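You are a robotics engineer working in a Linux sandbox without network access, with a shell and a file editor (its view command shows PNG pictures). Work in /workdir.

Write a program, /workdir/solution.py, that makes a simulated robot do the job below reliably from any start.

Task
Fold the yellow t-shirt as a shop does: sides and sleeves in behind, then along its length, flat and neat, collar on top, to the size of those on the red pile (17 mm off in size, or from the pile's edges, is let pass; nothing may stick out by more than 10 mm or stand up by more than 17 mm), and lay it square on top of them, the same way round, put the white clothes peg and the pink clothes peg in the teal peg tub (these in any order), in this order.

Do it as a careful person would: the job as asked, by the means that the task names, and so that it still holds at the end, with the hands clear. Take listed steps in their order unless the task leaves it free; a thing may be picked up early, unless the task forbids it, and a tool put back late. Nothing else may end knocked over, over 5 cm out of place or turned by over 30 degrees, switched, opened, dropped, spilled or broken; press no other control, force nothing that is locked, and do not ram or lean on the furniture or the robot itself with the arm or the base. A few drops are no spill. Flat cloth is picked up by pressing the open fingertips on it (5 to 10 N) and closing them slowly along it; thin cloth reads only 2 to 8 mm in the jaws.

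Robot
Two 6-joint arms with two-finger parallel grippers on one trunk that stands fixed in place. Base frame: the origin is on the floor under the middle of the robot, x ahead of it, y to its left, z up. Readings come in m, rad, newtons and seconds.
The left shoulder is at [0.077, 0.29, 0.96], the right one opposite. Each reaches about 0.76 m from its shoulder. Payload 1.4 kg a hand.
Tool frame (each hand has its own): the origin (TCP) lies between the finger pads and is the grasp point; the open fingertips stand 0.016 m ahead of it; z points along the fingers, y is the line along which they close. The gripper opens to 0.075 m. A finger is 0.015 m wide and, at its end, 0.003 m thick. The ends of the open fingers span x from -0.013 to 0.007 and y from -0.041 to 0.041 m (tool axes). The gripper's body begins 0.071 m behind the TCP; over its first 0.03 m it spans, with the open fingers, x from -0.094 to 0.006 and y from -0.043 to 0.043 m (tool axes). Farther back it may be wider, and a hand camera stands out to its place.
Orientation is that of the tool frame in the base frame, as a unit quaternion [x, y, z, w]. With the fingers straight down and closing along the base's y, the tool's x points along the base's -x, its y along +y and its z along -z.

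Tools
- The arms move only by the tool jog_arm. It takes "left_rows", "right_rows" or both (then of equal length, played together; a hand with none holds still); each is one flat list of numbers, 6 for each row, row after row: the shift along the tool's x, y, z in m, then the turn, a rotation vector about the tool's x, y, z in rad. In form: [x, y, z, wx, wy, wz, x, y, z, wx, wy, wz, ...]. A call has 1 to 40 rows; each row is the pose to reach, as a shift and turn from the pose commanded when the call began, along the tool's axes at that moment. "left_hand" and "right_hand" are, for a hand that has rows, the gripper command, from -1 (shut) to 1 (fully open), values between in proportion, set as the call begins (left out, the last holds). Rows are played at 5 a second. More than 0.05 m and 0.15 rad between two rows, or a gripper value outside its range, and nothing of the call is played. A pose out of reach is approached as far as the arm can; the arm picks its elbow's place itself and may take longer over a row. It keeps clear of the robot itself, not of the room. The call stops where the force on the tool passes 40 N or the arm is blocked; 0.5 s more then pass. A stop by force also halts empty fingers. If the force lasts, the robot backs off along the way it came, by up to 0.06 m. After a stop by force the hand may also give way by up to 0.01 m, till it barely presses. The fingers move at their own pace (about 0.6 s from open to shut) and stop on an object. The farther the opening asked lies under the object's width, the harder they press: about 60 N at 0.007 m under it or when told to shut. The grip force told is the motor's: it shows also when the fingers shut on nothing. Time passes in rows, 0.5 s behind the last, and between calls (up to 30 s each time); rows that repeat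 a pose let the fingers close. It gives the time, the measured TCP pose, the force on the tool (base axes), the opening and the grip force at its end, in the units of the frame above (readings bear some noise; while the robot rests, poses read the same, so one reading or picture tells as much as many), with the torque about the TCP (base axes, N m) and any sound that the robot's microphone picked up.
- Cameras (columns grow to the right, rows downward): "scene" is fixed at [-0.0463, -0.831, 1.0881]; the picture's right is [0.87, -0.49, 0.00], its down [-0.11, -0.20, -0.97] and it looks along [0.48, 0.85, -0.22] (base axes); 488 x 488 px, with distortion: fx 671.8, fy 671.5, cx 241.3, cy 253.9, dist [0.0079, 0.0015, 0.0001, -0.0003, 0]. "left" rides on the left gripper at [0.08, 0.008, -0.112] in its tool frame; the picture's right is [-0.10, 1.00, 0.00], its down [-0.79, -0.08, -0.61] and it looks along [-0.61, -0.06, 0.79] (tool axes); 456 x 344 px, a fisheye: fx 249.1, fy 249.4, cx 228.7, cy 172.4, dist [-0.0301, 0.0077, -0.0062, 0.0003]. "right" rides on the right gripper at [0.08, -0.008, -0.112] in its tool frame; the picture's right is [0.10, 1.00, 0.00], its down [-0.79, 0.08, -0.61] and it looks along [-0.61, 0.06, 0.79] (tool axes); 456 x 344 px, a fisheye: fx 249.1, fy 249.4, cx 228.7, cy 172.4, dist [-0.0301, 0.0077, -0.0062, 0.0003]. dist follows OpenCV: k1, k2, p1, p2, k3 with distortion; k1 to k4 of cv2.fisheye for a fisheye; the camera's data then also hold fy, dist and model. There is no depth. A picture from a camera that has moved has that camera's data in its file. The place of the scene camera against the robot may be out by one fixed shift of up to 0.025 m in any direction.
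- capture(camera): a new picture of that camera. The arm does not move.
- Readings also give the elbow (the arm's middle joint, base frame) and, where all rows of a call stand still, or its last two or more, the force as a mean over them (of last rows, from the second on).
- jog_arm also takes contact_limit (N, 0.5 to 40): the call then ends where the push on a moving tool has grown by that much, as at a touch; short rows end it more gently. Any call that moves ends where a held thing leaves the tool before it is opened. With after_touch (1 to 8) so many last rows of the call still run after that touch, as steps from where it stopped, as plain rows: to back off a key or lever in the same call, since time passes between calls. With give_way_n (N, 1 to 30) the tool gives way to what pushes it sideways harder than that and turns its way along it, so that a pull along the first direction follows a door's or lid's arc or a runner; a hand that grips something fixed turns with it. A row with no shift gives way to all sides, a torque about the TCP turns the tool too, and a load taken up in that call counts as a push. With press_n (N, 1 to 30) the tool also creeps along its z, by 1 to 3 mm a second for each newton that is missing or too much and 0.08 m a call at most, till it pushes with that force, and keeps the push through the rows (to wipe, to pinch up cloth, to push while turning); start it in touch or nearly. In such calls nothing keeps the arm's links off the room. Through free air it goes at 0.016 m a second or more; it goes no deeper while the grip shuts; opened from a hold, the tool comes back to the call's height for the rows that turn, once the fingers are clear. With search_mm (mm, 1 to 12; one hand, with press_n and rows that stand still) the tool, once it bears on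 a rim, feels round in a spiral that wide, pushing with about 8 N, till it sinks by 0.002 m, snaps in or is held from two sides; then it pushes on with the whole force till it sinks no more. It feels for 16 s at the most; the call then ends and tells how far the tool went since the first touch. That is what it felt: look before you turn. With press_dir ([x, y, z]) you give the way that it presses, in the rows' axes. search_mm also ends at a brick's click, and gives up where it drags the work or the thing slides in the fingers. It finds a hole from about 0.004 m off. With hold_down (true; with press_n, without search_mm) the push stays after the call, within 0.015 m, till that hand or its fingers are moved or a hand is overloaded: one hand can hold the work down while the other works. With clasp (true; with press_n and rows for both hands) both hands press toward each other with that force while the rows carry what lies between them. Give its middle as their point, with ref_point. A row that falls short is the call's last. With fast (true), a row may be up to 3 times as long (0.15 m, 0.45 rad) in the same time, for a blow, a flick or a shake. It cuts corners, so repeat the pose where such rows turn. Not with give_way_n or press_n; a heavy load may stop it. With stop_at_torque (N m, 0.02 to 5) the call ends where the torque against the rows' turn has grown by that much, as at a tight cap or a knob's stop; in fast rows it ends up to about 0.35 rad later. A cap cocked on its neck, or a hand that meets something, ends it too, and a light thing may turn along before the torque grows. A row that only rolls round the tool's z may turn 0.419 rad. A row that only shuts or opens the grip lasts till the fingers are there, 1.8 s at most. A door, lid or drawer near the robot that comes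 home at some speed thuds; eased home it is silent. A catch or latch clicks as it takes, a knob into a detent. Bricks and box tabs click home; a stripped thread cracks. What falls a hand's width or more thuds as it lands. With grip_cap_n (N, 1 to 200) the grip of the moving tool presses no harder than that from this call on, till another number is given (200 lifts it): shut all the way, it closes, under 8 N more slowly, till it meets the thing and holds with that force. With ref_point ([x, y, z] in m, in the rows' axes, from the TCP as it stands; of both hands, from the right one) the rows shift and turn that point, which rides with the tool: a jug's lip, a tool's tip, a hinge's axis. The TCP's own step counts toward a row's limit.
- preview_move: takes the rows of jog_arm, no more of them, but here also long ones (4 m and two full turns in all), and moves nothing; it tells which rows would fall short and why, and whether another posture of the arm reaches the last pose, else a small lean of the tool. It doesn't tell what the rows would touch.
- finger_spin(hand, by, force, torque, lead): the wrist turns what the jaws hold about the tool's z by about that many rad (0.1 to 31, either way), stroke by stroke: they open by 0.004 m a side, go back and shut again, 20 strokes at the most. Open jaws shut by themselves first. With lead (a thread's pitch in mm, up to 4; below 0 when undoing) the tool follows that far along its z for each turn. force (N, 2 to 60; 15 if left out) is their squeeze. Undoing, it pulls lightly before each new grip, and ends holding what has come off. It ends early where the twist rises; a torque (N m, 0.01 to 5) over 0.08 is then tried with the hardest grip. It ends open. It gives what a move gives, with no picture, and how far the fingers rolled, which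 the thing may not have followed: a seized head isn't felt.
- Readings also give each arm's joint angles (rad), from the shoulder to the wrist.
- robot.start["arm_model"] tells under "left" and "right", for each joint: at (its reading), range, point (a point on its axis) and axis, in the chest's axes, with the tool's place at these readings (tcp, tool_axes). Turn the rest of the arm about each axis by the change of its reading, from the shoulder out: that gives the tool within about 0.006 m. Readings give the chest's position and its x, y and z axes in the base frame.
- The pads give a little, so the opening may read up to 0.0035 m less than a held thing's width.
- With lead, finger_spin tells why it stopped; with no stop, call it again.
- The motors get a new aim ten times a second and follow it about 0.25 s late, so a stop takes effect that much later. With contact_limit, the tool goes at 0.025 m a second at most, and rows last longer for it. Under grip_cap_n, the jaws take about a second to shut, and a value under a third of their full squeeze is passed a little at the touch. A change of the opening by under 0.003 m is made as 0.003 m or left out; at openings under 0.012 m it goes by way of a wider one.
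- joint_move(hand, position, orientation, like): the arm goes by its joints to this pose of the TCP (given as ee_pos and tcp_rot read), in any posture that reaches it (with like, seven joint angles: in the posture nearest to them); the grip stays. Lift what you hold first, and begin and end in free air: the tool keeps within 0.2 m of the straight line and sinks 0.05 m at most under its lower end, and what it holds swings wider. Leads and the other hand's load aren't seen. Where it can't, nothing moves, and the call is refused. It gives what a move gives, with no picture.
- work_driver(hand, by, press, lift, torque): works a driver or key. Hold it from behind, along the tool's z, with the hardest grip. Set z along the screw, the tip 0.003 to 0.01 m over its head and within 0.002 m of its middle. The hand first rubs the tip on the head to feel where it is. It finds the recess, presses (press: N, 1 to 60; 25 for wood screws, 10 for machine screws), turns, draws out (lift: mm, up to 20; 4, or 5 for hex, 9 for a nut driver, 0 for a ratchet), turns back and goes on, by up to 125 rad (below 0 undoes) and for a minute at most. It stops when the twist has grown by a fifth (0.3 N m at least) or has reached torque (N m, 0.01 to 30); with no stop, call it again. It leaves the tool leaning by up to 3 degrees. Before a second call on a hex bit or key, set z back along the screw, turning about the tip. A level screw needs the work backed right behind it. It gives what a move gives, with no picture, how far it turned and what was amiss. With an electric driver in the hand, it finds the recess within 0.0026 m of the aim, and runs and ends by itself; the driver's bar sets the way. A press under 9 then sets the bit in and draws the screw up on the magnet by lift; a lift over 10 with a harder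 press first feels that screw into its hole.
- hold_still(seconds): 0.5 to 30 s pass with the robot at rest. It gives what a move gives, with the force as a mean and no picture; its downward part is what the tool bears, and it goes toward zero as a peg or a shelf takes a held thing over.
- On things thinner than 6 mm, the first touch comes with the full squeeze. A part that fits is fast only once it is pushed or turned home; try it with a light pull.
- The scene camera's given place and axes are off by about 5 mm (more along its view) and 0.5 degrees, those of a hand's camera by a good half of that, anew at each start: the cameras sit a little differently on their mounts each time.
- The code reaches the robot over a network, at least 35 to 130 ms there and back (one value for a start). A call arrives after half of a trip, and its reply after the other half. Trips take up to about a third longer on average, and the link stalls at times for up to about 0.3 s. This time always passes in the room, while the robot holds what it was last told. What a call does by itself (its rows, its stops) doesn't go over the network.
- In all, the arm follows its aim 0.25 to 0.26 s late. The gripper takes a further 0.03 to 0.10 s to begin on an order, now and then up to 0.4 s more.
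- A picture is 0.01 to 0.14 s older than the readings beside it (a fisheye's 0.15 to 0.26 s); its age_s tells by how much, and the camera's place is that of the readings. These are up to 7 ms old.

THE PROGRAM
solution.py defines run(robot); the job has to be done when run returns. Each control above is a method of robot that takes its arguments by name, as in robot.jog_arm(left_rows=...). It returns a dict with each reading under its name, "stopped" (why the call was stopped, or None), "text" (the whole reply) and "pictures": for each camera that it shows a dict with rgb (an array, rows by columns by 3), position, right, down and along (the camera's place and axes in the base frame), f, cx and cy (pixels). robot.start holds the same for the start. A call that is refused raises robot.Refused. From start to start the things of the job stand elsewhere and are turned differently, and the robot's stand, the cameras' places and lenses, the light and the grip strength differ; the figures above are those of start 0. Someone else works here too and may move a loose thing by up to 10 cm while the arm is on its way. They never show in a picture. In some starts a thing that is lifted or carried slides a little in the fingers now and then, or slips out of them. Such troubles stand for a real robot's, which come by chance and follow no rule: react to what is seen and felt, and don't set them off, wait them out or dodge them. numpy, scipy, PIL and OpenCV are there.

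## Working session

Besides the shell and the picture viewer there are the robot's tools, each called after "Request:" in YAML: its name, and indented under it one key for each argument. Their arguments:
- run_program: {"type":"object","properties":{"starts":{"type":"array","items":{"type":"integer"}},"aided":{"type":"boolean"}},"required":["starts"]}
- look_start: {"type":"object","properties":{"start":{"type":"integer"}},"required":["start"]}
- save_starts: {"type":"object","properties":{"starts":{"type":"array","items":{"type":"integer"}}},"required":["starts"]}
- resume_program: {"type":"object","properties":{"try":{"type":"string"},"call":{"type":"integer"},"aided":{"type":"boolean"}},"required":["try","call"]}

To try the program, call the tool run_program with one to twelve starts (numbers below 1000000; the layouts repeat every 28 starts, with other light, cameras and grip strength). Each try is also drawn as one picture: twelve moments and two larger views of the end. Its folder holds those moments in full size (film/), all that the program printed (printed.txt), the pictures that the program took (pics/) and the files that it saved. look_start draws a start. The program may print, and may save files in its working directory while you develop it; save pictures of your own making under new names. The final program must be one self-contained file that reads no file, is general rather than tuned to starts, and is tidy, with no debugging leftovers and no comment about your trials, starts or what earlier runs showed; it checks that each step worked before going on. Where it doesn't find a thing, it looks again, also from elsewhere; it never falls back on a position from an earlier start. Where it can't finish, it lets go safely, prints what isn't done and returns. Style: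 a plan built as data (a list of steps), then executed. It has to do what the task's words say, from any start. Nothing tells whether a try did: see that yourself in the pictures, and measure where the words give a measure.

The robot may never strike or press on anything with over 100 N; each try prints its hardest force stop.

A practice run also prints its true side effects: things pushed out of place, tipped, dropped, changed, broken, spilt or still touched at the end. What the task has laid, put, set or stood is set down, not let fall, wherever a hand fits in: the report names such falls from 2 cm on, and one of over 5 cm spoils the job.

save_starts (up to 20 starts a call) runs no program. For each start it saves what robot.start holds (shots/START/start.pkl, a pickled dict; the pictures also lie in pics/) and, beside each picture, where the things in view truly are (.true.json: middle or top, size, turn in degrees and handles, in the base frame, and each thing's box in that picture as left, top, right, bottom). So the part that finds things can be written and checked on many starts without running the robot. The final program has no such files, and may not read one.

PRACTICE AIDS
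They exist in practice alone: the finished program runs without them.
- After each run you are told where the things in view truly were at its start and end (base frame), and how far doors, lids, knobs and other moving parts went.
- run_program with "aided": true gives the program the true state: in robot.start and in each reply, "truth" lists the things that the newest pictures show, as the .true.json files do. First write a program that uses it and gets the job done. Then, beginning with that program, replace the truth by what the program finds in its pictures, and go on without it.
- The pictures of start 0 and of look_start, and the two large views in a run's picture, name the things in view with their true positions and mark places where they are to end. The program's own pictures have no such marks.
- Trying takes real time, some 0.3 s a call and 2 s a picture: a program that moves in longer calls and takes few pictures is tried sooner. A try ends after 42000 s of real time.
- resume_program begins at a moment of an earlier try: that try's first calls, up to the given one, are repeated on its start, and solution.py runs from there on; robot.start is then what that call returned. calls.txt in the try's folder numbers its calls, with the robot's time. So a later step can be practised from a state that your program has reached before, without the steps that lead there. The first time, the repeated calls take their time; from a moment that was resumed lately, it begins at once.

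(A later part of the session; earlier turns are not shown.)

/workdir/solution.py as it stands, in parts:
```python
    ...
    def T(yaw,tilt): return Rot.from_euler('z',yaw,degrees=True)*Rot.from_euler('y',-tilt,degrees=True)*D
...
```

Request:
run_program:
  starts: [0]
  aided: true

```text
start 0: the program ran to its end; ended at 9 s after 12 calls; force stops 0; side effects: tee is still touched; picture: runs/004_start0/film.png
truly, at the start (base frame, m): yellow t-shirt middle [0.548, 0.274, 0.766], its own corners (two of the hem, then the upper outer ends) [[0.567, 0.274, 0.741], [0.516, 0.317, 0.741], [0.483, 0.344, 0.745], [0.635, 0.227, 0.741]], the middle of its top edge [0.51, 0.383, 0.741], 24% lying open; white clothes peg middle [0.462, 0.08, 0.748], turned -107.0 degrees; teal peg tub top [0.381, -0.232, 0.744], turned -80.0 degrees; pink clothes peg middle [0.395, -0.083, 0.748], turned -3.0 degrees; teal peg tub middle [0.381, -0.232, 0.76], turned -80.0 degrees; folded red t-shirt middle [0.592, -0.113, 0.771], turned -83.0 degrees; folded red t-shirt middle [0.592, -0.105, 0.75], turned -85.0 degrees
truly, at the end (base frame, m): yellow t-shirt middle [0.541, 0.264, 1.033], its own corners (two of the hem, then the upper outer ends) [[0.595, 0.214, 0.886], [0.508, 0.286, 0.946], [0.483, 0.287, 0.988], [0.62, 0.258, 1.027]], the middle of its top edge [0.519, 0.321, 0.969], 12% lying open; white clothes peg middle [0.462, 0.08, 0.748], turned -107.0 degrees; teal peg tub top [0.381, -0.232, 0.744], turned -80.0 degrees; pink clothes peg middle [0.395, -0.083, 0.748], turned -3.0 degrees; teal peg tub middle [0.381, -0.232, 0.76], turned -80.0 degrees
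, 0.04], 'yaw': -80.0, 'tilt': 0, 'foot_top_z': [0.74, 0.78]}], 'pictures': {}}
go left [0.52 0.27 0.95] 6 real 0.6 t 2.4 [0.4317, 0.2274, 0.9817] [-10.7, 2.4, -3.9] 0.075 None []
cap left 0.41 ['stopped', 'text', 'taken', 'truth', 'pictures']
go left [0.55 0.27 0.85] 5 real 0.72 t 4.1 [0.5532, 0.2666, 0.8551] [-12.2, 0.5, -0.8] 0.075 None []
go left [0.55  0.27  0.775] 5 real 4.82 t 5.7 [0.5605, 0.2691, 0.7821] [-0.2, -0.6, 2.9] 0.075 None []
go left [0.56  0.269 0.782] 1 real 7.9 t 6.7 [0.5581, 0.2714, 0.7787] [-4.2, -0.3, 1.5] 0.037 None []
time_s: 6.7
left_ee_pos: [0.5581, 0.2714, 0.7787]
left_tcp_rot: [0.003, 0.996, 0.001, 0.088]
left_ft_force: [-4.2, -0.3, 1.5]
left_ft_torque: [-0.03, -0.02, -0.01]
left_grip_width: 0.037
left_grasp_force: 1.2
left_joint angles: [0.056, 1.096, 0.0, 0.946, 0.923, 1.581, 0.049]
left_elbow: [0.3141, 0.2859, 1.0809]
right_ee_pos: [0.2759, -0.4438, 0.974]
right_tcp_rot: [0.001, 1.0, -0.001, 0.004]
right_ft_force: [-0.7, 0.1, 0.6]
right_ft_torque: [0.04, 0.0, 0.0]
right_grip_width: 0.075
right_grasp_force: 0.1
right_joint angles: [-0.506, 0.087, 0.0, 1.758, 1.29, 1.569, -0.504]
right_elbow: [0.0979, -0.3211, 1.2231]
left joints allow a turn about the tool's z of: [2.094, -1.92]
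chest position: [0.0002, -0.0001, 0.9599]
chest axes: [[1.0, 0.0, 0.0], [0.0, 1.0, 0.0], [0.0, 0.0, 1.0]]
cap left 0.89 ['stopped', 'text', 'taken', 'truth', 'pictures']
go left [0.5  0.27 1.25] 12 real 41.19 t 9.2 [0.518, 0.2707, 1.0986] [5.7, -0.4, 2.1] 0.0088 None []
cap scene 1.07 ['stopped', 'text', 'taken', 'truth', 'pictures']
cap left 1.15 ['stopped', 'text', 'taken', 'truth', 'pictures']
[{'name': 'yellow t-shirt', 'centre': [0.541, 0.264, 1.033], 'corners': [[0.641, 0.228, 1.039], [0.612, 0.293, 1.071], [0.473, 0.322, 0.962], [0.502, 0.204, 0.976]], 'top_z': 1.121, 'own_corners': [[0.593, 0.215, 0.886], [0.507, 0.286, 0.946], [0.483, 0.287, 0.988], [0.62, 0.258, 1.026]], 'lies_open': 0.12, 'neck': [0.519, 0.322, 0.969]}, {'name': 'white clothes peg', 'centre': [0.462, 0.08, 0.748], 'size': [0.07, 0.021, 0.016], 'yaw': -107.0, 'tilt': 0, 'foot_top_z': [0.74, 0.756]}, {'name': 'teal peg tub', 'top': [0.381, -0.232, 0.744], 'size': [0.1, 0.066], 'yaw': -80.0}, {'name': 'pink clothes peg', 'centre': [0.395, -0.083, 0.748], 'size': [0.07, 0.021, 0.016], 'yaw': -3.0, 'tilt': 0, 'foot_top_z': [0.74, 0.756]}, {'name': 'teal peg tub', 'centre': [0.381, -0.232, 0.76], 'size': [0.11, 0.075, 0.04], 'yaw': -80.0, 'tilt': 0, 'foot_top_z': [0.74, 0.78]}]
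```

View /workdir/runs/004_start0/film.png

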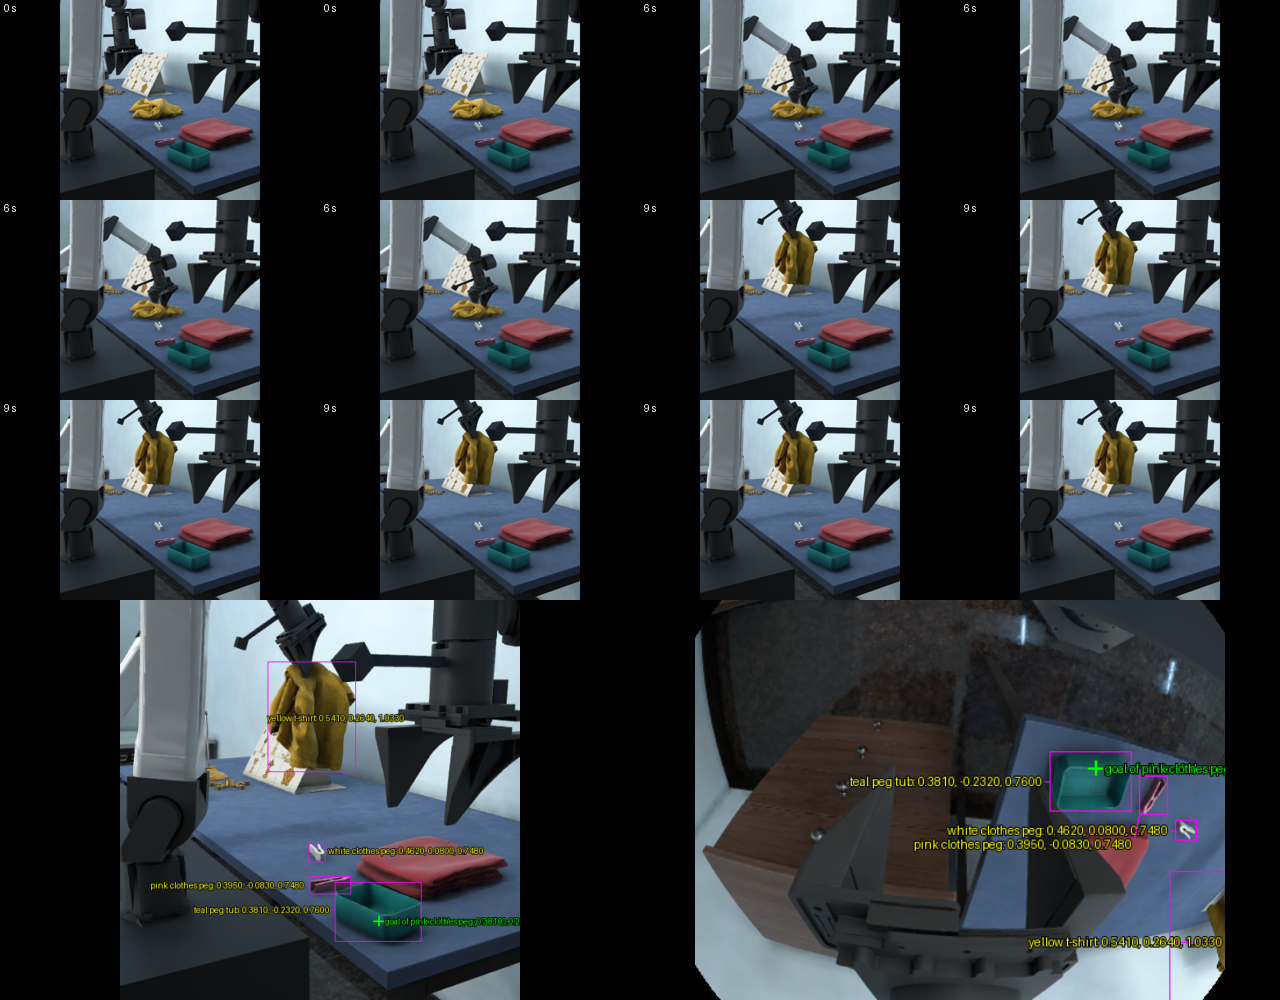

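```bash
cd /workdir; ls runs/004_start0 runs/004_start0/*/; cut -c1-700 runs/004_start0/printed.txt | head -32; cat runs/004_start0/calls.txt | cut -c1-200
```

```text
runs/004_start0:
calls.txt
film
film.png
log.pkl
pics
printed.txt
solution.py

runs/004_start0/film/:
00_0s.png
01_0s.png
02_6s.png
03_6s.png
04_6s.png
05_6s.png
06_9s.png
07_9s.png
08_9s.png
09_9s.png
10_9s.png
11_9s.png

runs/004_start0/pics/:
000_left.json
000_left.png
000_right.json
000_right.png
000_scene.json
000_scene.png
002_left.json
002_left.png
005_left.json
005_left.png
010_left.json
010_left.png
012_scene.json
012_scene.png
013_left.json
013_left.png
['Refused', '__class__', '__copy__', '__deepcopy__', '__delattr__', '__dict__', '__dir__', '__doc__', '__eq__', '__firstlineno__', '__format__', '__ge__', '__getattr__', '__getattribute__', '__getstate__', '__gt__', '__hash__', '__init__', '__init_subclass__', '__le__', '__lt__', '__module__', '__ne__', '__new__', '__reduce__', '__reduce_ex__', '__repr__', '__setattr__', '__sizeof__', '__static_attributes__', '__str__', '__subclasshook__', '__weakref__', '_answer', '_n', 'start']
go left [0.42 0.27 1.15] 7 real 0.48 t 1.0 [0.33, 0.1714, 1.02] [-4.6, 1.4, -2.9] 0.075 None []
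time_s: 1.0
left_ee_pos: [0.33, 0.1714, 1.02]
left_tcp_rot: [0.001, 1.0, 0.002, -0.004]
left_ft_force: [-4.6, 1.4, -2.9]
left_ft_torque: [0.0, -0.04, 0.06]
left_grip_width: 0.075
left_grasp_force: 0.1
left_joint angles: [0.389, 0.283, 0.0, 1.344, 1.524, 1.571, 0.387]
left_elbow: [0.1462, 0.265, 1.2139]
left hand out of reach, approached as far as the arm can: row 2 (row 2: joint 4 at its end (1 is at the shoulder); short by 0.005 m and 0.0 rad)
right_ee_pos: [0.2759, -0.4437, 0.974]
right_tcp_rot: [0.001, 1.0, -0.001, 0.004]
right_ft_force: [-0.4, 0.9, 0.4]
right_ft_torque: [0.01, -0.02, 0.0]
right_grip_width: 0.075
right_grasp_force: 0.2
right_joint angles: [-0.506, 0.087, 0.0, 1.758, 1.29, 1.569, -0.504]
right_elbow: [0.0979, -0.3211, 1.2231]
left joints allow a turn about the tool's z of: [2.618, -1.745]
chest position: [0.0002, -0.0001, 0.9599]
chest axes: [[1.0, 0.0, 0.0], [0.0, 1.0, 0.0], [0.0, 0.0, 1.0]]
cap left 0.53 ['stopped', 'text', 'taken', 'truth', 'pictures']
taken
{'stopped': None, 'text': 'left hand would fall short: row 1 (row 1: joint 4 at its end (1 is at the shoulder); short by 0.29 m and 0.0 rad; no clear posture reaches the last pose from here)', 'left hand would fall short': 'row 1 (row 1: joint 4 at its end (1 is at the shoulder); short by 0.29 m and 0.0 rad; no clear posture reaches the last pose from here)', 'truth': [{'name': 'yellow t-shirt', 'centre': [0.548, 0.274, 0.766], 'corners': [[0.515, 0.179, 0.771], [0.672, 0.221, 0.747], [0.544, 0.389, 0.748], [0.431, 0.271, 0.745]], 'top_z': 0.813, 'own_corners': [[0.567, 0.274, 0.741], [0.516, 0.317, 0.741], [0.483, 0.344, 0.745], [0.635, 0.227, 0.741]], 'lies_open': 0.24, 'neck': [0.51, 0.38
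go left [0.52 0.27 0.95] 6 real 0.6 t 2.4 [0.4317, 0.2274, 0.9817] [-10.7, 2.4, -3.9] 0.075 None []
cap left 0.41 ['stopped', 'text', 'taken', 'truth', 'pictures']
go left [0.55 0.27 0.85] 5 real 0.72 t 4.1 [0.5532, 0.2666, 0.8551] [-12.2, 0.5, -0.8] 0.075 None []
go left [0.55  0.27  0.775] 5 real 4.82 t 5.7 [0.5605, 0.2691, 0.7821] [-0.2, -0.6, 2.9] 0.075 None []
go left [0.56  0.269 0.782] 1 real 7.9 t 6.7 [0.5581, 0.2714, 0.7787] [-4.2, -0.3, 1.5] 0.037 None []
time_s: 6.7
1 1.0 s jog_arm
2 1.0 s capture
3 1.1 s preview_move
4 2.4 s jog_arm
5 2.5 s capture
6 4.1 s jog_arm
7 5.7 s jog_arm
8 6.7 s jog_arm
9 6.8 s capture
10 9.2 s jog_arm
11 9.3 s capture
12 9.3 s capture
```

```bash
cd /workdir && cat > dev/cam.py <<'E'
import numpy as np, cv2
def axes(p): 
    A=np.array([p['right'],p['down'],p['along']],float).T
    u,_,v=np.linalg.svd(A); return u@v
def project(p,X,A=None,c=None):
    A=axes(p) if A is None else A; c=np.array(p['position']) if c is None else c
    q=(np.asarray(X,float)-c)@A
    x,y,z=q[...,0],q[...,1],q[...,2]; k=p['dist']
    if p['model']=='fisheye':
        r=np.hypot(x,y)+1e-12; t=np.arctan2(r,z); t2=t*t
        s=t*(1+t2*(k[0]+t2*(k[1]+t2*(k[2]+t2*k[3]))))/r
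        s=np.where(t>1.3,1e3/r,s); u,v=x*s,y*s
    else:
        zz=np.maximum(z,1e-3); a,b=x/zz,y/zz; r2=a*a+b*b; g=1+r2*(k[0]+r2*(k[1]+r2*k[4]))
        u=a*g+2*k[2]*a*b+k[3]*(r2+2*a*a); v=b*g+k[2]*(r2+2*b*b)+2*k[3]*a*b
        u=np.where(r2>1.5,1e3,u)
    return np.stack([u*p['f']+p['cx'],v*p['fy']+p['cy']],-1)
E
python3 - <<'E'
import sys; sys.path.insert(0,'/workdir/dev')
from cam import *
import pickle,json
res=0.005
xs=np.arange(1.1,-0.2,-res); ys=np.arange(1.05,-0.6,-res)
X,Y=np.meshgrid(xs,ys,indexing='ij'); P=np.stack([X,Y,0*X+0.74],-1)
px=lambda x,y:(int((1.05-y)/res),int((1.1-x)/res))
outs=[]
for s in range(28):
    d=pickle.load(open(f'/workdir/shots/{s}/start.pkl','rb'))
    out=np.zeros(X.shape+(3,),np.uint8)
    for c in ['scene','right','left']:
        p=d['pictures'][c]; uv=project(p,P).astype(np.float32)
        w=cv2.remap(p['rgb'][...,::-1],uv[...,0],uv[...,1],cv2.INTER_LINEAR)
        hsv=cv2.cvtColor(w,cv2.COLOR_BGR2HSV)
        m=(hsv[...,1]>70)&(hsv[...,2]>55)
        if c=='scene': m&=(hsv[...,0]>95)&(hsv[...,0]<125)
        out[m]=w[m]
    for y in (.3,-.3):
        for r in (.5,.65): cv2.circle(out,px(.06,y),int(r/res),(0,255,0) if y>0 else (0,160,255),1)
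    cv2.rectangle(out,px(.12,.38),px(-.1,-.38),(200,200,200),1)
    cv2.putText(out,str(s),(5,20),0,.7,(255,255,255),2); cv2.rectangle(out,(0,0),(out.shape[1]-1,out.shape[0]-1),(255,255,255))
    outs.append(out)
outs+= [0*out]*2
cv2.imwrite('/workdir/pics/layouts.png',np.vstack([np.hstack(outs[i:i+6]) for i in range(0,30,6)]))
E
```

```text
(no output)
```

View /workdir/pics/layouts.png

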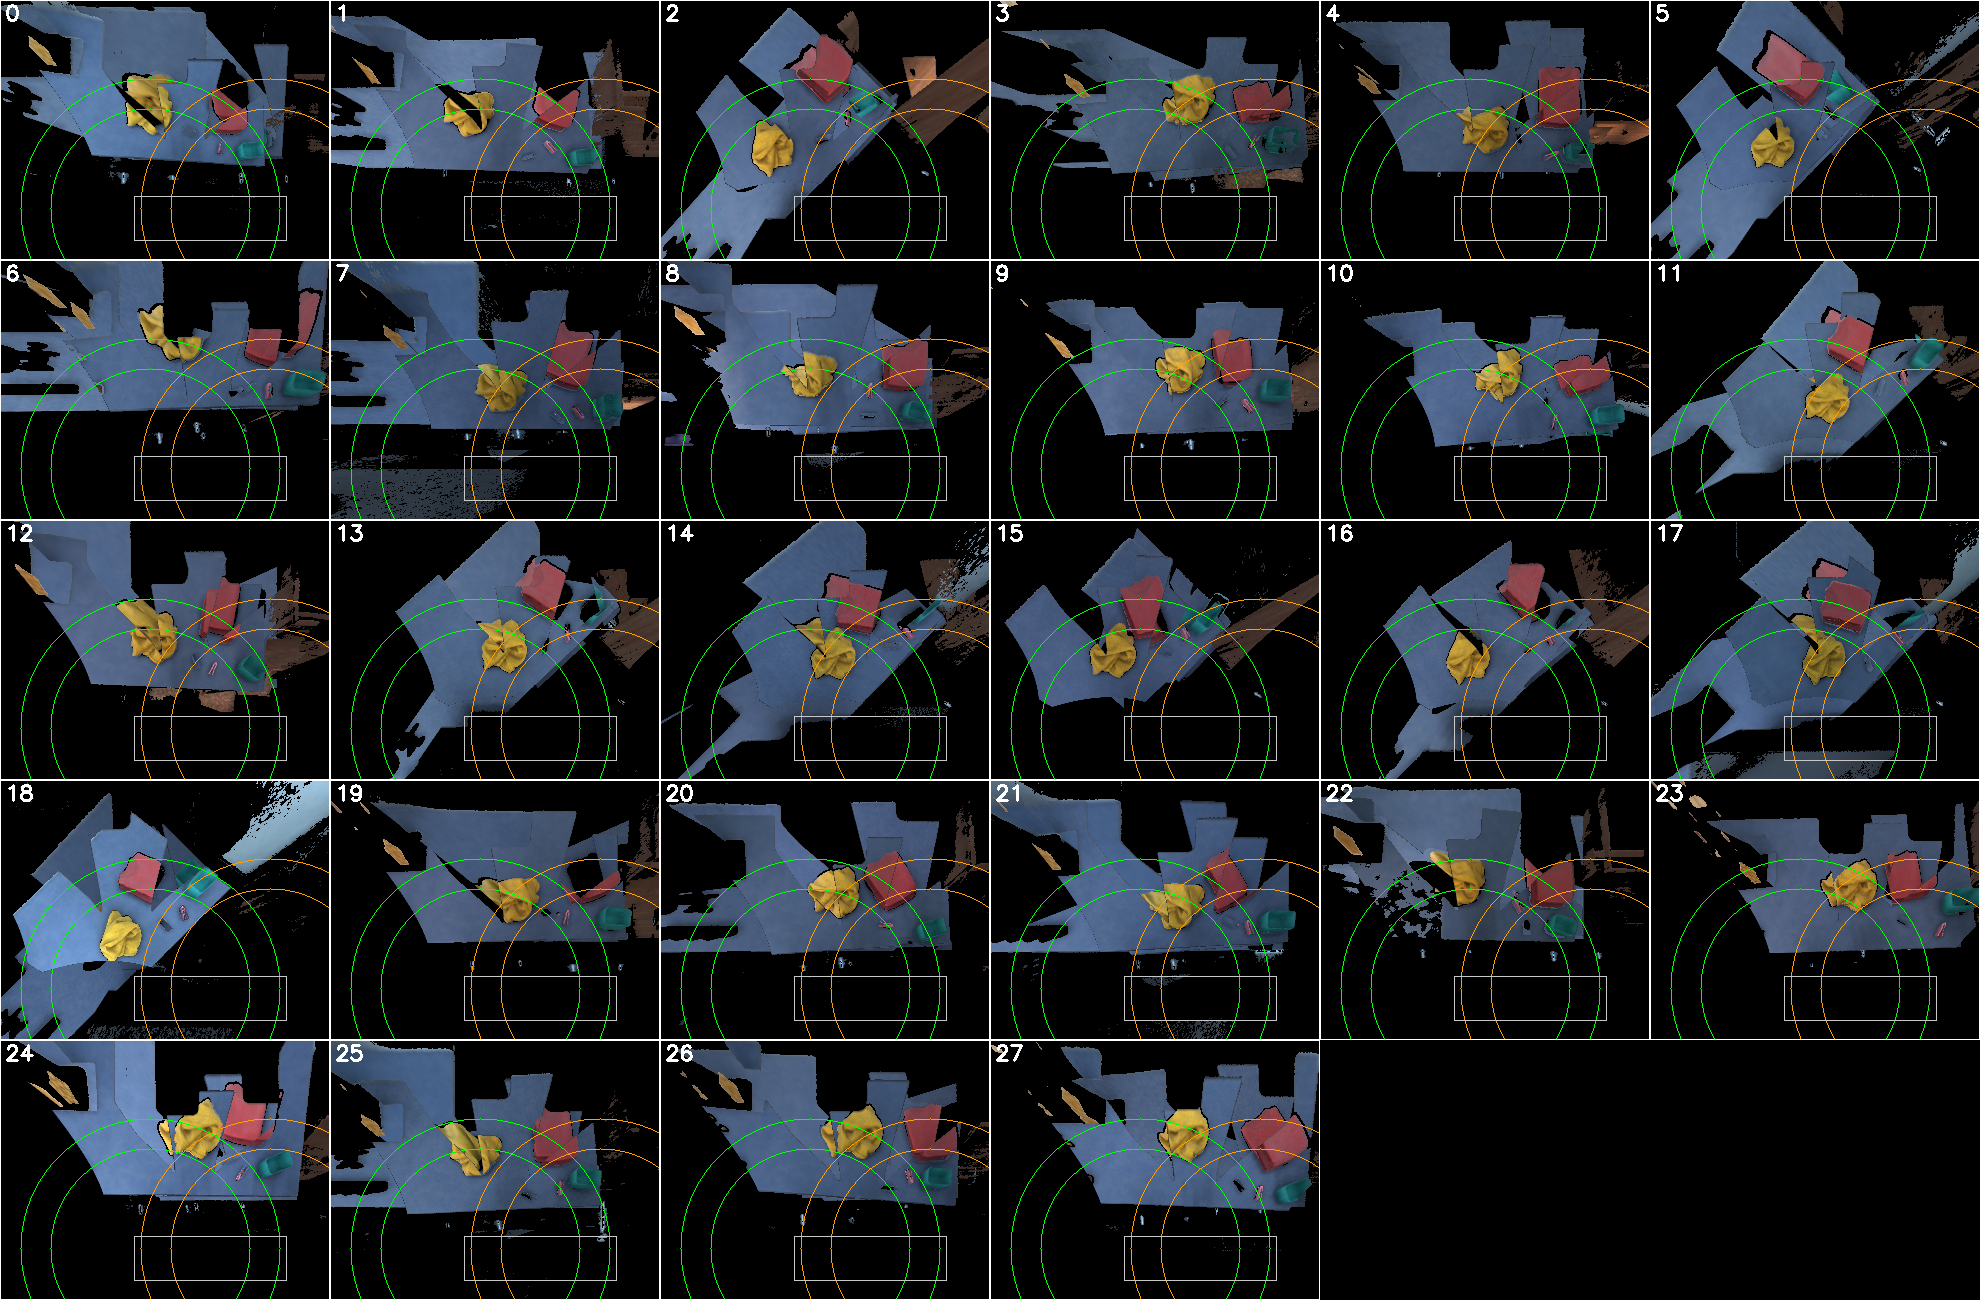

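```bash
cd /workdir && python3 - <<'E'
import pickle,numpy as np
np.set_printoptions(precision=4,suppress=True,linewidth=160)
rows=[]
for s in range(28):
    d=pickle.load(open(f'shots/{s}/start.pkl','rb'))
    for side in ('left','right'):
        m=d['arm_model'][side]; P=np.array(m['point']);A=np.array(m['axis']);q=np.array(m['at']);T=np.array(m['tool_axes']).T
        rad=np.array([A[1][1],-A[1][0],0])
        ang=lambda v:np.arctan2(v@rad,v[2])
        # wrist centre
        t=np.linalg.lstsq(np.c_[A[5],-A[6]],P[6]-P[5],rcond=None)[0]; W=P[5]+t[0]*A[5]; W2=P[6]+t[1]*A[6]
        pitch=q[1]+q[3]+q[4]; u=rad*np.sin(pitch)+[0,0,np.cos(pitch)]; n=rad*np.cos(pitch)-[0,0,np.sin(pitch)]
        rows.append([np.arctan2(rad[1],rad[0])-q[0]*A[0][2],(P[1]-P[0])@rad,(P[1]-P[0])@A[1],np.linalg.norm(P[3]-P[1]),ang(P[3]-P[1])-q[1],np.linalg.norm(P[4]-P[3]),ang(P[4]-P[3])-q[1]-q[3],(W-P[4])@u,(W-P[4])@n,(W-P[4])@A[1],np.linalg.norm(W-W2),*(T.T@(m['tcp']-W)),*(T@(m['tcp']-W)),A[5]@n*A[0][2]])
rows=np.array(rows);print(rows.mean(0));print(rows.std(0))
E
```

```text
[ 0.      0.02   -0.      0.264  -0.      0.2522 -0.2401  0.074   0.      0.      0.      0.044   0.      0.1663  0.0439 -0.      0.1663  1.    ]
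[0.0001 0.     0.     0.     0.0001 0.     0.0002 0.     0.     0.0001 0.     0.     0.     0.     0.0025 0.     0.0007 0.    ]
```

```bash
cd /workdir && cat > dev/kin.py <<'E'
import numpy as np
from scipy.spatial.transform import Rotation as Rot
BASE={'left':np.array([0.06,0.3,0.96]),'right':np.array([0.06,-0.3,0.96])}
L0,L1,L2,B2,L3=0.02,0.264,0.2522,-0.2401,0.074
TCP=np.array([0.044,0,0.1663])
LO=np.array([-2.58,-1.535,0.035,-1.535,-1.535,-2.059]);HI=np.array([2.58,2.059,3.054,1.535,1.535,2.059])
def rx(a): c,s=np.cos(a),np.sin(a); return np.array([[1,0,0],[0,c,-s],[0,s,c]])
def ry(a): c,s=np.cos(a),np.sin(a); return np.array([[c,0,s],[0,1,0],[-s,0,c]])
def rz(a): c,s=np.cos(a),np.sin(a); return np.array([[c,-s,0],[s,c,0],[0,0,1]])
def joints(r,side):
    j=r[side+'_joint angles']; g=-1 if side=='left' else 1
    return np.array([g*j[0],j[1],j[3],j[4],g*(j[5]-np.pi/2),g*j[6]])
def fk(q,side):
    Z=rz(q[0]); u=lambda a:np.array([np.sin(a),0,np.cos(a)])
    pit=q[1]+q[2]+q[3]
    W=BASE[side]+Z@(np.array([L0,0,0])+L1*u(q[1])+L2*u(q[1]+q[2]+B2)+L3*u(pit))
    R=Z@ry(pit)@rx(q[4])@rz(q[5])
    return W+R@TCP,R
def ik(p,R,side):
    W=p-R@TCP-BASE[side]; a=np.arctan2(W[1],W[0]); M=rz(-a)@R
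    q4=np.arcsin(np.clip(-M[1,2],-1,1)); pit=np.arctan2(M[0,2],M[2,2])%(2*np.pi); q5=np.arctan2(M[1,0],M[1,1])
    x=np.hypot(W[0],W[1])-L0-L3*np.sin(pit); z=W[2]-L3*np.cos(pit); d=np.hypot(x,z)
    if d>L1+L2: return None
    e=np.arccos(np.clip((d*d-L1*L1-L2*L2)/(2*L1*L2),-1,1))
    q1=np.arctan2(x,z)-np.arctan2(L2*np.sin(e),L1+L2*np.cos(e)); q2=e-B2
    return np.array([a,q1,q2,pit-q1-q2,q4,q5])
def ok(q,m=0.05): return q is not None and (q>LO+m).all() and (q<HI-m).all() and q[2]>0.5
E
cat dev/kin.py > solution.py; cat >> solution.py <<'E'
import time,pickle
def run(robot):
    print('wall',time.time())
    log=[robot.start]; cmd={}; last={'r':robot.start}
    rng=np.random.default_rng(int(robot.start['left_ee_pos'][0]*1e4))
    for side in ('left','right'):
        q=np.array([0.5 if side=='left' else -0.5,-0.1,1.4,1.4,0,0]); p,R=fk(q,side)
        r=robot.joint_move(hand=side,position=p.tolist(),orientation=Rot.from_matrix(R).as_quat().tolist()); cmd[side]=q
        print(side,q,joints(r,side),r['time_s']); last['r']=r
    def goq(side,q,**kw):
        q0=cmd[side];p0,R0=fk(q0,side)
        n=1
        while True:
            ps=[fk(q0+(q-q0)*i/n,side) for i in range(n+1)]
            if all(np.linalg.norm(a[0]-b[0])<.047 and Rot.from_matrix(a[1].T@b[1]).magnitude()<.13 for a,b in zip(ps,ps[1:])): break
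            n+=1
        rows=[float(x) for p,R in ps[1:] for x in np.r_[R0.T@(p-p0),Rot.from_matrix(R0.T@R).as_rotvec()]]
        rows+=rows[-6:]*2
        r=robot.jog_arm(**{side+'_rows':rows},**kw); cmd[side]=q; r['cmd']=(side,q); log.append(r); last['r']=r
        if 'reach' in r['text'] or r['stopped']: print(r['text'])
        return r
    for side in ('left','right'):
        home=cmd[side].copy(); k=0
        while k<36:
            q=rng.uniform([-1.2,-.3,.5,.3,-.6,-1.7],[1.0,1.3,2,1.5,.6,1.7])
            p,R=fk(q,side)
            if not(0.9<p[2]<1.3 and 0.25<p[0]<.7 and R[2,2]<-.6): continue
            if abs(p[1]-BASE[side][1])>.35: continue
            c=p+R@[.08,0,-.112]; a=R@[-.3,0,.95]; hit=c+a*(.74-c[2])/a[2]
            if np.linalg.norm(hit[:2]-[.5,0.0])>.2: continue
            if min(fk(cmd[side]+(q-cmd[side])*t,side)[0][2] for t in np.linspace(0,1,9))<.89: continue
            r=goq(side,q,**{side+'_hand':1 if k<18 else -1}); r['pic']=robot.capture(camera=side)['pictures'][side]; k+=1
        goq(side,home)
    pickle.dump(log,open('log.pkl','wb'))
    print('wall',time.time())
E
```

```text
(no output)
```

Request:
run_program:
  starts: [0,7,9,13]
  aided: true

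```text
start 0: the program ran to its end; ended at 239 s after 148 calls; force stops 0; side effects: none; picture: runs/005_start0/film.png
truly, at the start (base frame, m): yellow t-shirt middle [0.548, 0.274, 0.766], its own corners (two of the hem, then the upper outer ends) [[0.567, 0.274, 0.741], [0.516, 0.317, 0.741], [0.483, 0.344, 0.745], [0.635, 0.227, 0.741]], the middle of its top edge [0.51, 0.383, 0.741], 24% lying open; white clothes peg middle [0.462, 0.08, 0.748], turned -107.0 degrees; teal peg tub top [0.381, -0.232, 0.744], turned -80.0 degrees; pink clothes peg middle [0.395, -0.083, 0.748], turned -3.0 degrees; teal peg tub middle [0.381, -0.232, 0.76], turned -80.0 degrees; folded red t-shirt middle [0.592, -0.113, 0.771], turned -83.0 degrees; folded red t-shirt middle [0.592, -0.105, 0.75], turned -85.0 degrees
truly, at the end (base frame, m): yellow t-shirt middle [0.548, 0.274, 0.766], its own corners (two of the hem, then the upper outer ends) [[0.567, 0.274, 0.741], [0.516, 0.317, 0.741], [0.483, 0.344, 0.745], [0.635, 0.227, 0.741]], the middle of its top edge [0.51, 0.383, 0.741], 24% lying open; white clothes peg middle [0.462, 0.08, 0.748], turned -107.0 degrees; teal peg tub top [0.381, -0.232, 0.744], turned -80.0 degrees; pink clothes peg middle [0.395, -0.083, 0.748], turned -3.0 degrees; teal peg tub middle [0.381, -0.232, 0.76], turned -80.0 degrees
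wall 1798964116.3539696
left [ 0.5 -0.1  1.4  1.4  0.   0. ] [ 0.485      -0.091       1.417       1.382      -0.02120367 -0.016     ] 1.4
right [-0.5 -0.1  1.4  1.4  0.   0. ] [-0.504      -0.103       1.414       1.384      -0.00479633 -0.012     ] 2.4
wall 1798964295.1141098

start 7: the program ran to its end; ended at 249 s after 148 calls; force stops 0; side effects: none; picture: runs/005_start7/film.png
truly, at the start (base frame, m): yellow t-shirt middle [0.452, 0.19, 0.766], its own corners (two of the hem, then the upper outer ends) [[0.468, 0.18, 0.741], [0.448, 0.244, 0.741], [0.436, 0.284, 0.745], [0.499, 0.104, 0.741]], the middle of its top edge [0.479, 0.302, 0.741], 24% lying open; white clothes peg middle [0.316, -0.075, 0.748], turned -134.0 degrees; teal peg tub top [0.362, -0.295, 0.744], turned -178.0 degrees; pink clothes peg middle [0.343, -0.173, 0.748], turned -145.0 degrees; teal peg tub middle [0.362, -0.295, 0.76], turned -178.0 degrees; folded red t-shirt middle [0.583, -0.134, 0.771], turned -107.0 degrees; folded red t-shirt middle [0.582, -0.13, 0.75], turned -109.0 degrees
truly, at the end (base frame, m): yellow t-shirt middle [0.452, 0.19, 0.766], its own corners (two of the hem, then the upper outer ends) [[0.468, 0.18, 0.741], [0.448, 0.244, 0.741], [0.436, 0.284, 0.745], [0.499, 0.104, 0.741]], the middle of its top edge [0.479, 0.302, 0.741], 24% lying open; white clothes peg middle [0.316, -0.075, 0.748], turned -134.0 degrees; teal peg tub top [0.362, -0.295, 0.744], turned -178.0 degrees; pink clothes peg middle [0.343, -0.173, 0.748], turned -145.0 degrees; teal peg tub middle [0.362, -0.295, 0.76], turned -178.0 degrees; brass oil cup middle [0.37, 0.675, 0.758], turned 180.0 degrees
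wall 1798964116.7883317
left [ 0.5 -0.1  1.4  1.4  0.   0. ] [ 0.497      -0.086       1.405       1.395      -0.00220367 -0.005     ] 1.4
right [-0.5 -0.1  1.4  1.4  0.   0. ] [-0.492      -0.089       1.408       1.391      -0.00179633  0.007     ] 2.8
wall 1798964299.0548723

start 9: the program ran to its end; ended at 254 s after 148 calls; force stops 0; side effects: none; picture: runs/005_start9/film.png
truly, at the start (base frame, m): yellow t-shirt middle [0.552, 0.088, 0.766], its own corners (two of the hem, then the upper outer ends) [[0.565, 0.075, 0.741], [0.556, 0.141, 0.741], [0.549, 0.183, 0.745], [0.585, -0.005, 0.741]], the middle of its top edge [0.595, 0.195, 0.741], 24% lying open; white clothes peg middle [0.383, -0.105, 0.748], turned 130.0 degrees; teal peg tub top [0.412, -0.34, 0.744], turned -101.0 degrees; pink clothes peg middle [0.362, -0.227, 0.748], turned 34.0 degrees; teal peg tub middle [0.412, -0.34, 0.76], turned -101.0 degrees; folded red t-shirt middle [0.614, -0.169, 0.771], turned -86.0 degrees; folded red t-shirt middle [0.615, -0.164, 0.75], turned -89.0 degrees
truly, at the end (base frame, m): yellow t-shirt middle [0.552, 0.088, 0.766], its own corners (two of the hem, then the upper outer ends) [[0.565, 0.075, 0.741], [0.556, 0.141, 0.741], [0.549, 0.183, 0.745], [0.585, -0.005, 0.741]], the middle of its top edge [0.595, 0.195, 0.741], 24% lying open; white clothes peg middle [0.383, -0.105, 0.748], turned 130.0 degrees; teal peg tub top [0.412, -0.34, 0.744], turned -101.0 degrees; pink clothes peg middle [0.362, -0.227, 0.748], turned 34.0 degrees; teal peg tub middle [0.412, -0.34, 0.76], turned -101.0 degrees
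wall 1798964116.8003657
left [ 0.5 -0.1  1.4  1.4  0.   0. ] [ 0.496      -0.089       1.41        1.388      -0.00920367 -0.009     ] 1.6
right [-0.5 -0.1  1.4  1.4  0.   0. ] [-0.496      -0.093       1.414       1.401       0.00920367  0.007     ] 2.9
wall 1798964304.6152432

start 13: the program ran to its end; ended at 249 s after 148 calls; force stops 0; side effects: none; picture: runs/005_start13/film.png
truly, at the start (base frame, m): yellow t-shirt middle [0.449, 0.173, 0.766], its own corners (two of the hem, then the upper outer ends) [[0.468, 0.175, 0.741], [0.412, 0.211, 0.741], [0.375, 0.232, 0.745], [0.542, 0.138, 0.741]], the middle of its top edge [0.396, 0.275, 0.741], 24% lying open; white clothes peg middle [0.468, -0.018, 0.748], turned -16.0 degrees; teal peg tub top [0.654, -0.249, 0.744], turned -44.0 degrees; pink clothes peg middle [0.536, -0.129, 0.748], turned -173.0 degrees
truly, at the end (base frame, m): yellow t-shirt middle [0.449, 0.173, 0.766], its own corners (two of the hem, then the upper outer ends) [[0.468, 0.175, 0.741], [0.412, 0.211, 0.741], [0.375, 0.232, 0.745], [0.542, 0.138, 0.741]], the middle of its top edge [0.396, 0.275, 0.741], 24% lying open; white clothes peg middle [0.468, -0.018, 0.748], turned -16.0 degrees; teal peg tub top [0.654, -0.249, 0.744], turned -44.0 degrees; pink clothes peg middle [0.536, -0.129, 0.748], turned -173.0 degrees
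wall 1798964117.0576243
left [ 0.5 -0.1  1.4  1.4  0.   0. ] [ 0.494      -0.089       1.408       1.389      -0.01020367 -0.005     ] 1.4
right [-0.5 -0.1  1.4  1.4  0.   0. ] [-0.506      -0.105       1.415       1.384       0.00220367 -0.007     ] 2.4
wall 1798964301.7641013
```

```bash
cd /workdir && python3 - <<'E'
import sys; sys.path.insert(0,'dev')
from kin import *
import pickle,cv2
np.set_printoptions(precision=4,suppress=True,linewidth=160)
for s in (0,7,9,13):
    log=pickle.load(open(f'runs/005_start{s}/log.pkl','rb'))
    for side in ('left','right'):
        L=[r for r in log[1:] if r['cmd'][0]==side]
        C=np.array([r['cmd'][1] for r in L]);Q=np.array([joints(r,side) for r in L])
        fe=np.array([fk(q,side)[0]-r[side+'_ee_pos'] for q,r in zip(Q,L)])
        E=(Q-C)[1:];S=np.sign(C[1:]-Q[:-1]);big=abs(C[1:]-Q[:-1])>.05
        out=[]
        for j in range(6):
            A=np.c_[S[:,j],np.ones(len(S))][big[:,j]];c=np.linalg.lstsq(A,E[big[:,j],j],rcond=None)[0];out.append([*c,(E[big[:,j],j]-A@c).std()])
        print(s,side,'fkerr',abs(fe).max(0));print(np.array(out).T)
log=pickle.load(open(f'runs/005_start0/log.pkl','rb'))
ims=[r['pic']['rgb'][...,::-1] for r in log[1:] if 'pic' in r][::6]
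cv2.imwrite('pics/tmp.png',np.vstack([np.hstack(ims[i:i+4]) for i in range(0,12,4)]))
E
```

```text
0 left fkerr [0.0006 0.0006 0.0007]
[[-0.0041 -0.0107 -0.0096 -0.0075 -0.0107 -0.0067]
 [ 0.0001 -0.0005  0.002  -0.0007 -0.0009  0.0004]
 [ 0.0026  0.004   0.0053  0.0052  0.0027  0.0031]]
0 right fkerr [0.0005 0.0006 0.0007]
[[-0.0038 -0.0112 -0.0097 -0.0079 -0.0077 -0.0074]
 [-0.0002 -0.0006  0.0008  0.002  -0.0001 -0.0005]
 [ 0.0016  0.0037  0.0056  0.0041  0.0028  0.0026]]
7 left fkerr [0.0006 0.0007 0.0006]
[[-0.0033 -0.012  -0.0093 -0.0094 -0.0073 -0.0075]
 [ 0.0006 -0.0002  0.0019  0.0004 -0.0001  0.0015]
 [ 0.002   0.0038  0.0062  0.0045  0.0028  0.0028]]
7 right fkerr [0.0004 0.0006 0.0006]
[[-0.0039 -0.0128 -0.0094 -0.0066 -0.008  -0.0083]
 [-0.0004 -0.      0.0023 -0.0005 -0.0005 -0.0002]
 [ 0.0017  0.0026  0.0045  0.0046  0.0021  0.0025]]
9 left fkerr [0.0004 0.0006 0.0006]
[[-0.0049 -0.0132 -0.0123 -0.008  -0.0092 -0.0072]
 [ 0.     -0.0026  0.0051 -0.0015  0.0003 -0.0005]
 [ 0.0023  0.0044  0.0083  0.0052  0.0022  0.0026]]
9 right fkerr [0.0007 0.0008 0.0007]
[[-0.0049 -0.0117 -0.0096 -0.0096 -0.0065 -0.0074]
 [ 0.0004  0.0003  0.0001  0.0008 -0.0002  0.0004]
 [ 0.0029  0.0047  0.0076  0.0056  0.0027  0.0027]]
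13 left fkerr [0.0006 0.0007 0.0005]
[[-0.0034 -0.0117 -0.0112 -0.0089 -0.0083 -0.0072]
 [-0.0004 -0.0012  0.0029 -0.0004  0.0003 -0.0003]
 [ 0.0022  0.0046  0.006   0.0045  0.0033  0.0035]]
13 right fkerr [0.0005 0.0007 0.0006]
[[-0.0041 -0.0114 -0.0102 -0.0079 -0.0071 -0.0073]
 [-0.0005 -0.0008  0.0017  0.0021 -0.0001  0.0006]
 [ 0.0017  0.0037  0.0069  0.0045  0.003   0.0024]]
```

View /workdir/pics/tmp.png

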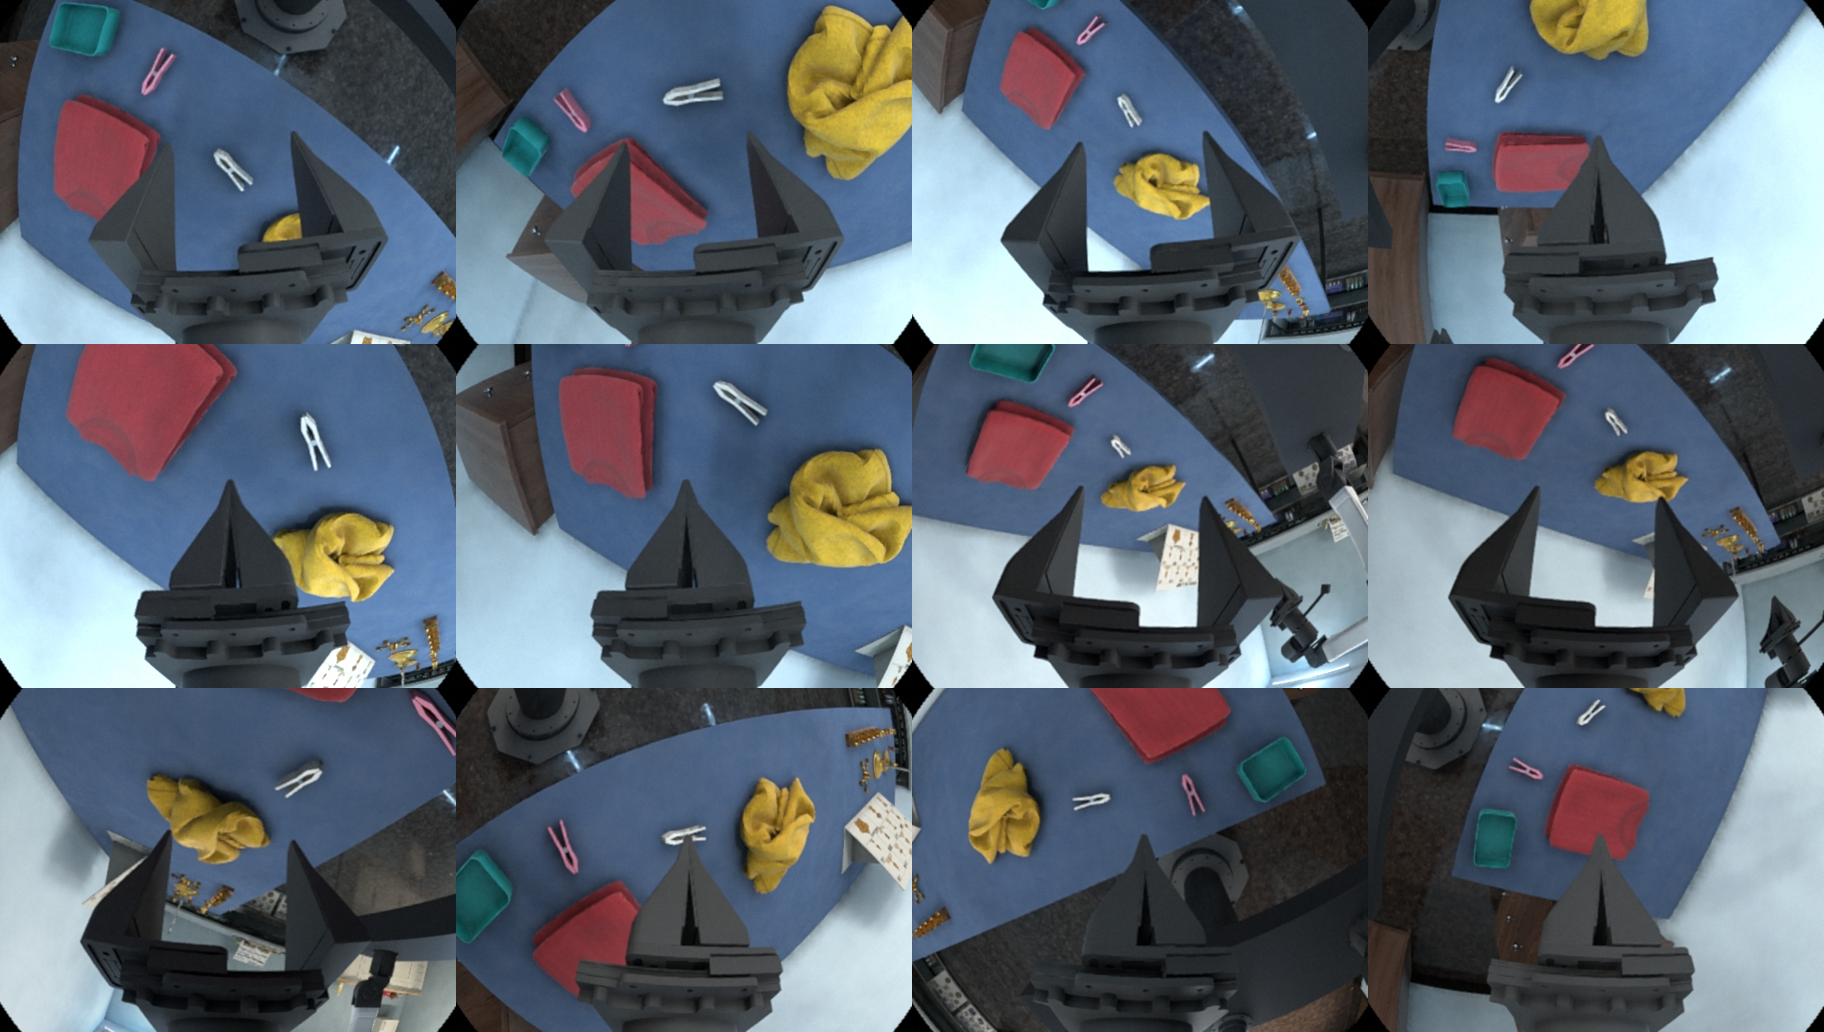

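```bash
cd /workdir && python3 - <<'E'
import sys; sys.path.insert(0,'dev')
from cam import *
import pickle
res=0.002
xs=np.arange(1.0,0.2,-res); ys=np.arange(0.6,-0.4,-res)
X,Y=np.meshgrid(xs,ys,indexing='ij'); P=np.stack([X,Y,0*X+0.74],-1)
log=pickle.load(open(f'runs/005_start0/log.pkl','rb'))
pics=[r['pic'] for r in log[1:] if 'pic' in r][::6]
outs=[]
for i in (0,1,4,5,8,9):
    p=pics[i]; uv=project(p,P).astype(np.float32)
    w=cv2.remap(p['rgb'][...,::-1],uv[...,0],uv[...,1],cv2.INTER_LINEAR)
    hsv=cv2.cvtColor(cv2.GaussianBlur(w,(0,0),1),cv2.COLOR_BGR2HSV)
    m=((hsv[...,1]>80)&(hsv[...,2]>55)&(hsv[...,0]>95)&(hsv[...,0]<125)).astype(np.uint8); m=cv2.erode(m,np.ones((9,9))).astype(np.float32)
    g=np.log(w.astype(np.float32).sum(2)+1)
    b=lambda s:cv2.GaussianBlur(g*m,(0,0),s)/(cv2.GaussianBlur(m,(0,0),s)+1e-6)
    h=np.clip(128+(b(1.5)-b(8))*6000,0,255).astype(np.uint8)
    w[m>0]=h[m>0][:,None]; outs.append(w)
cv2.imwrite('pics/tmp.png',np.vstack([np.hstack(outs[i:i+3]) for i in (0,3)]))
E
```

```text
(no output)
```

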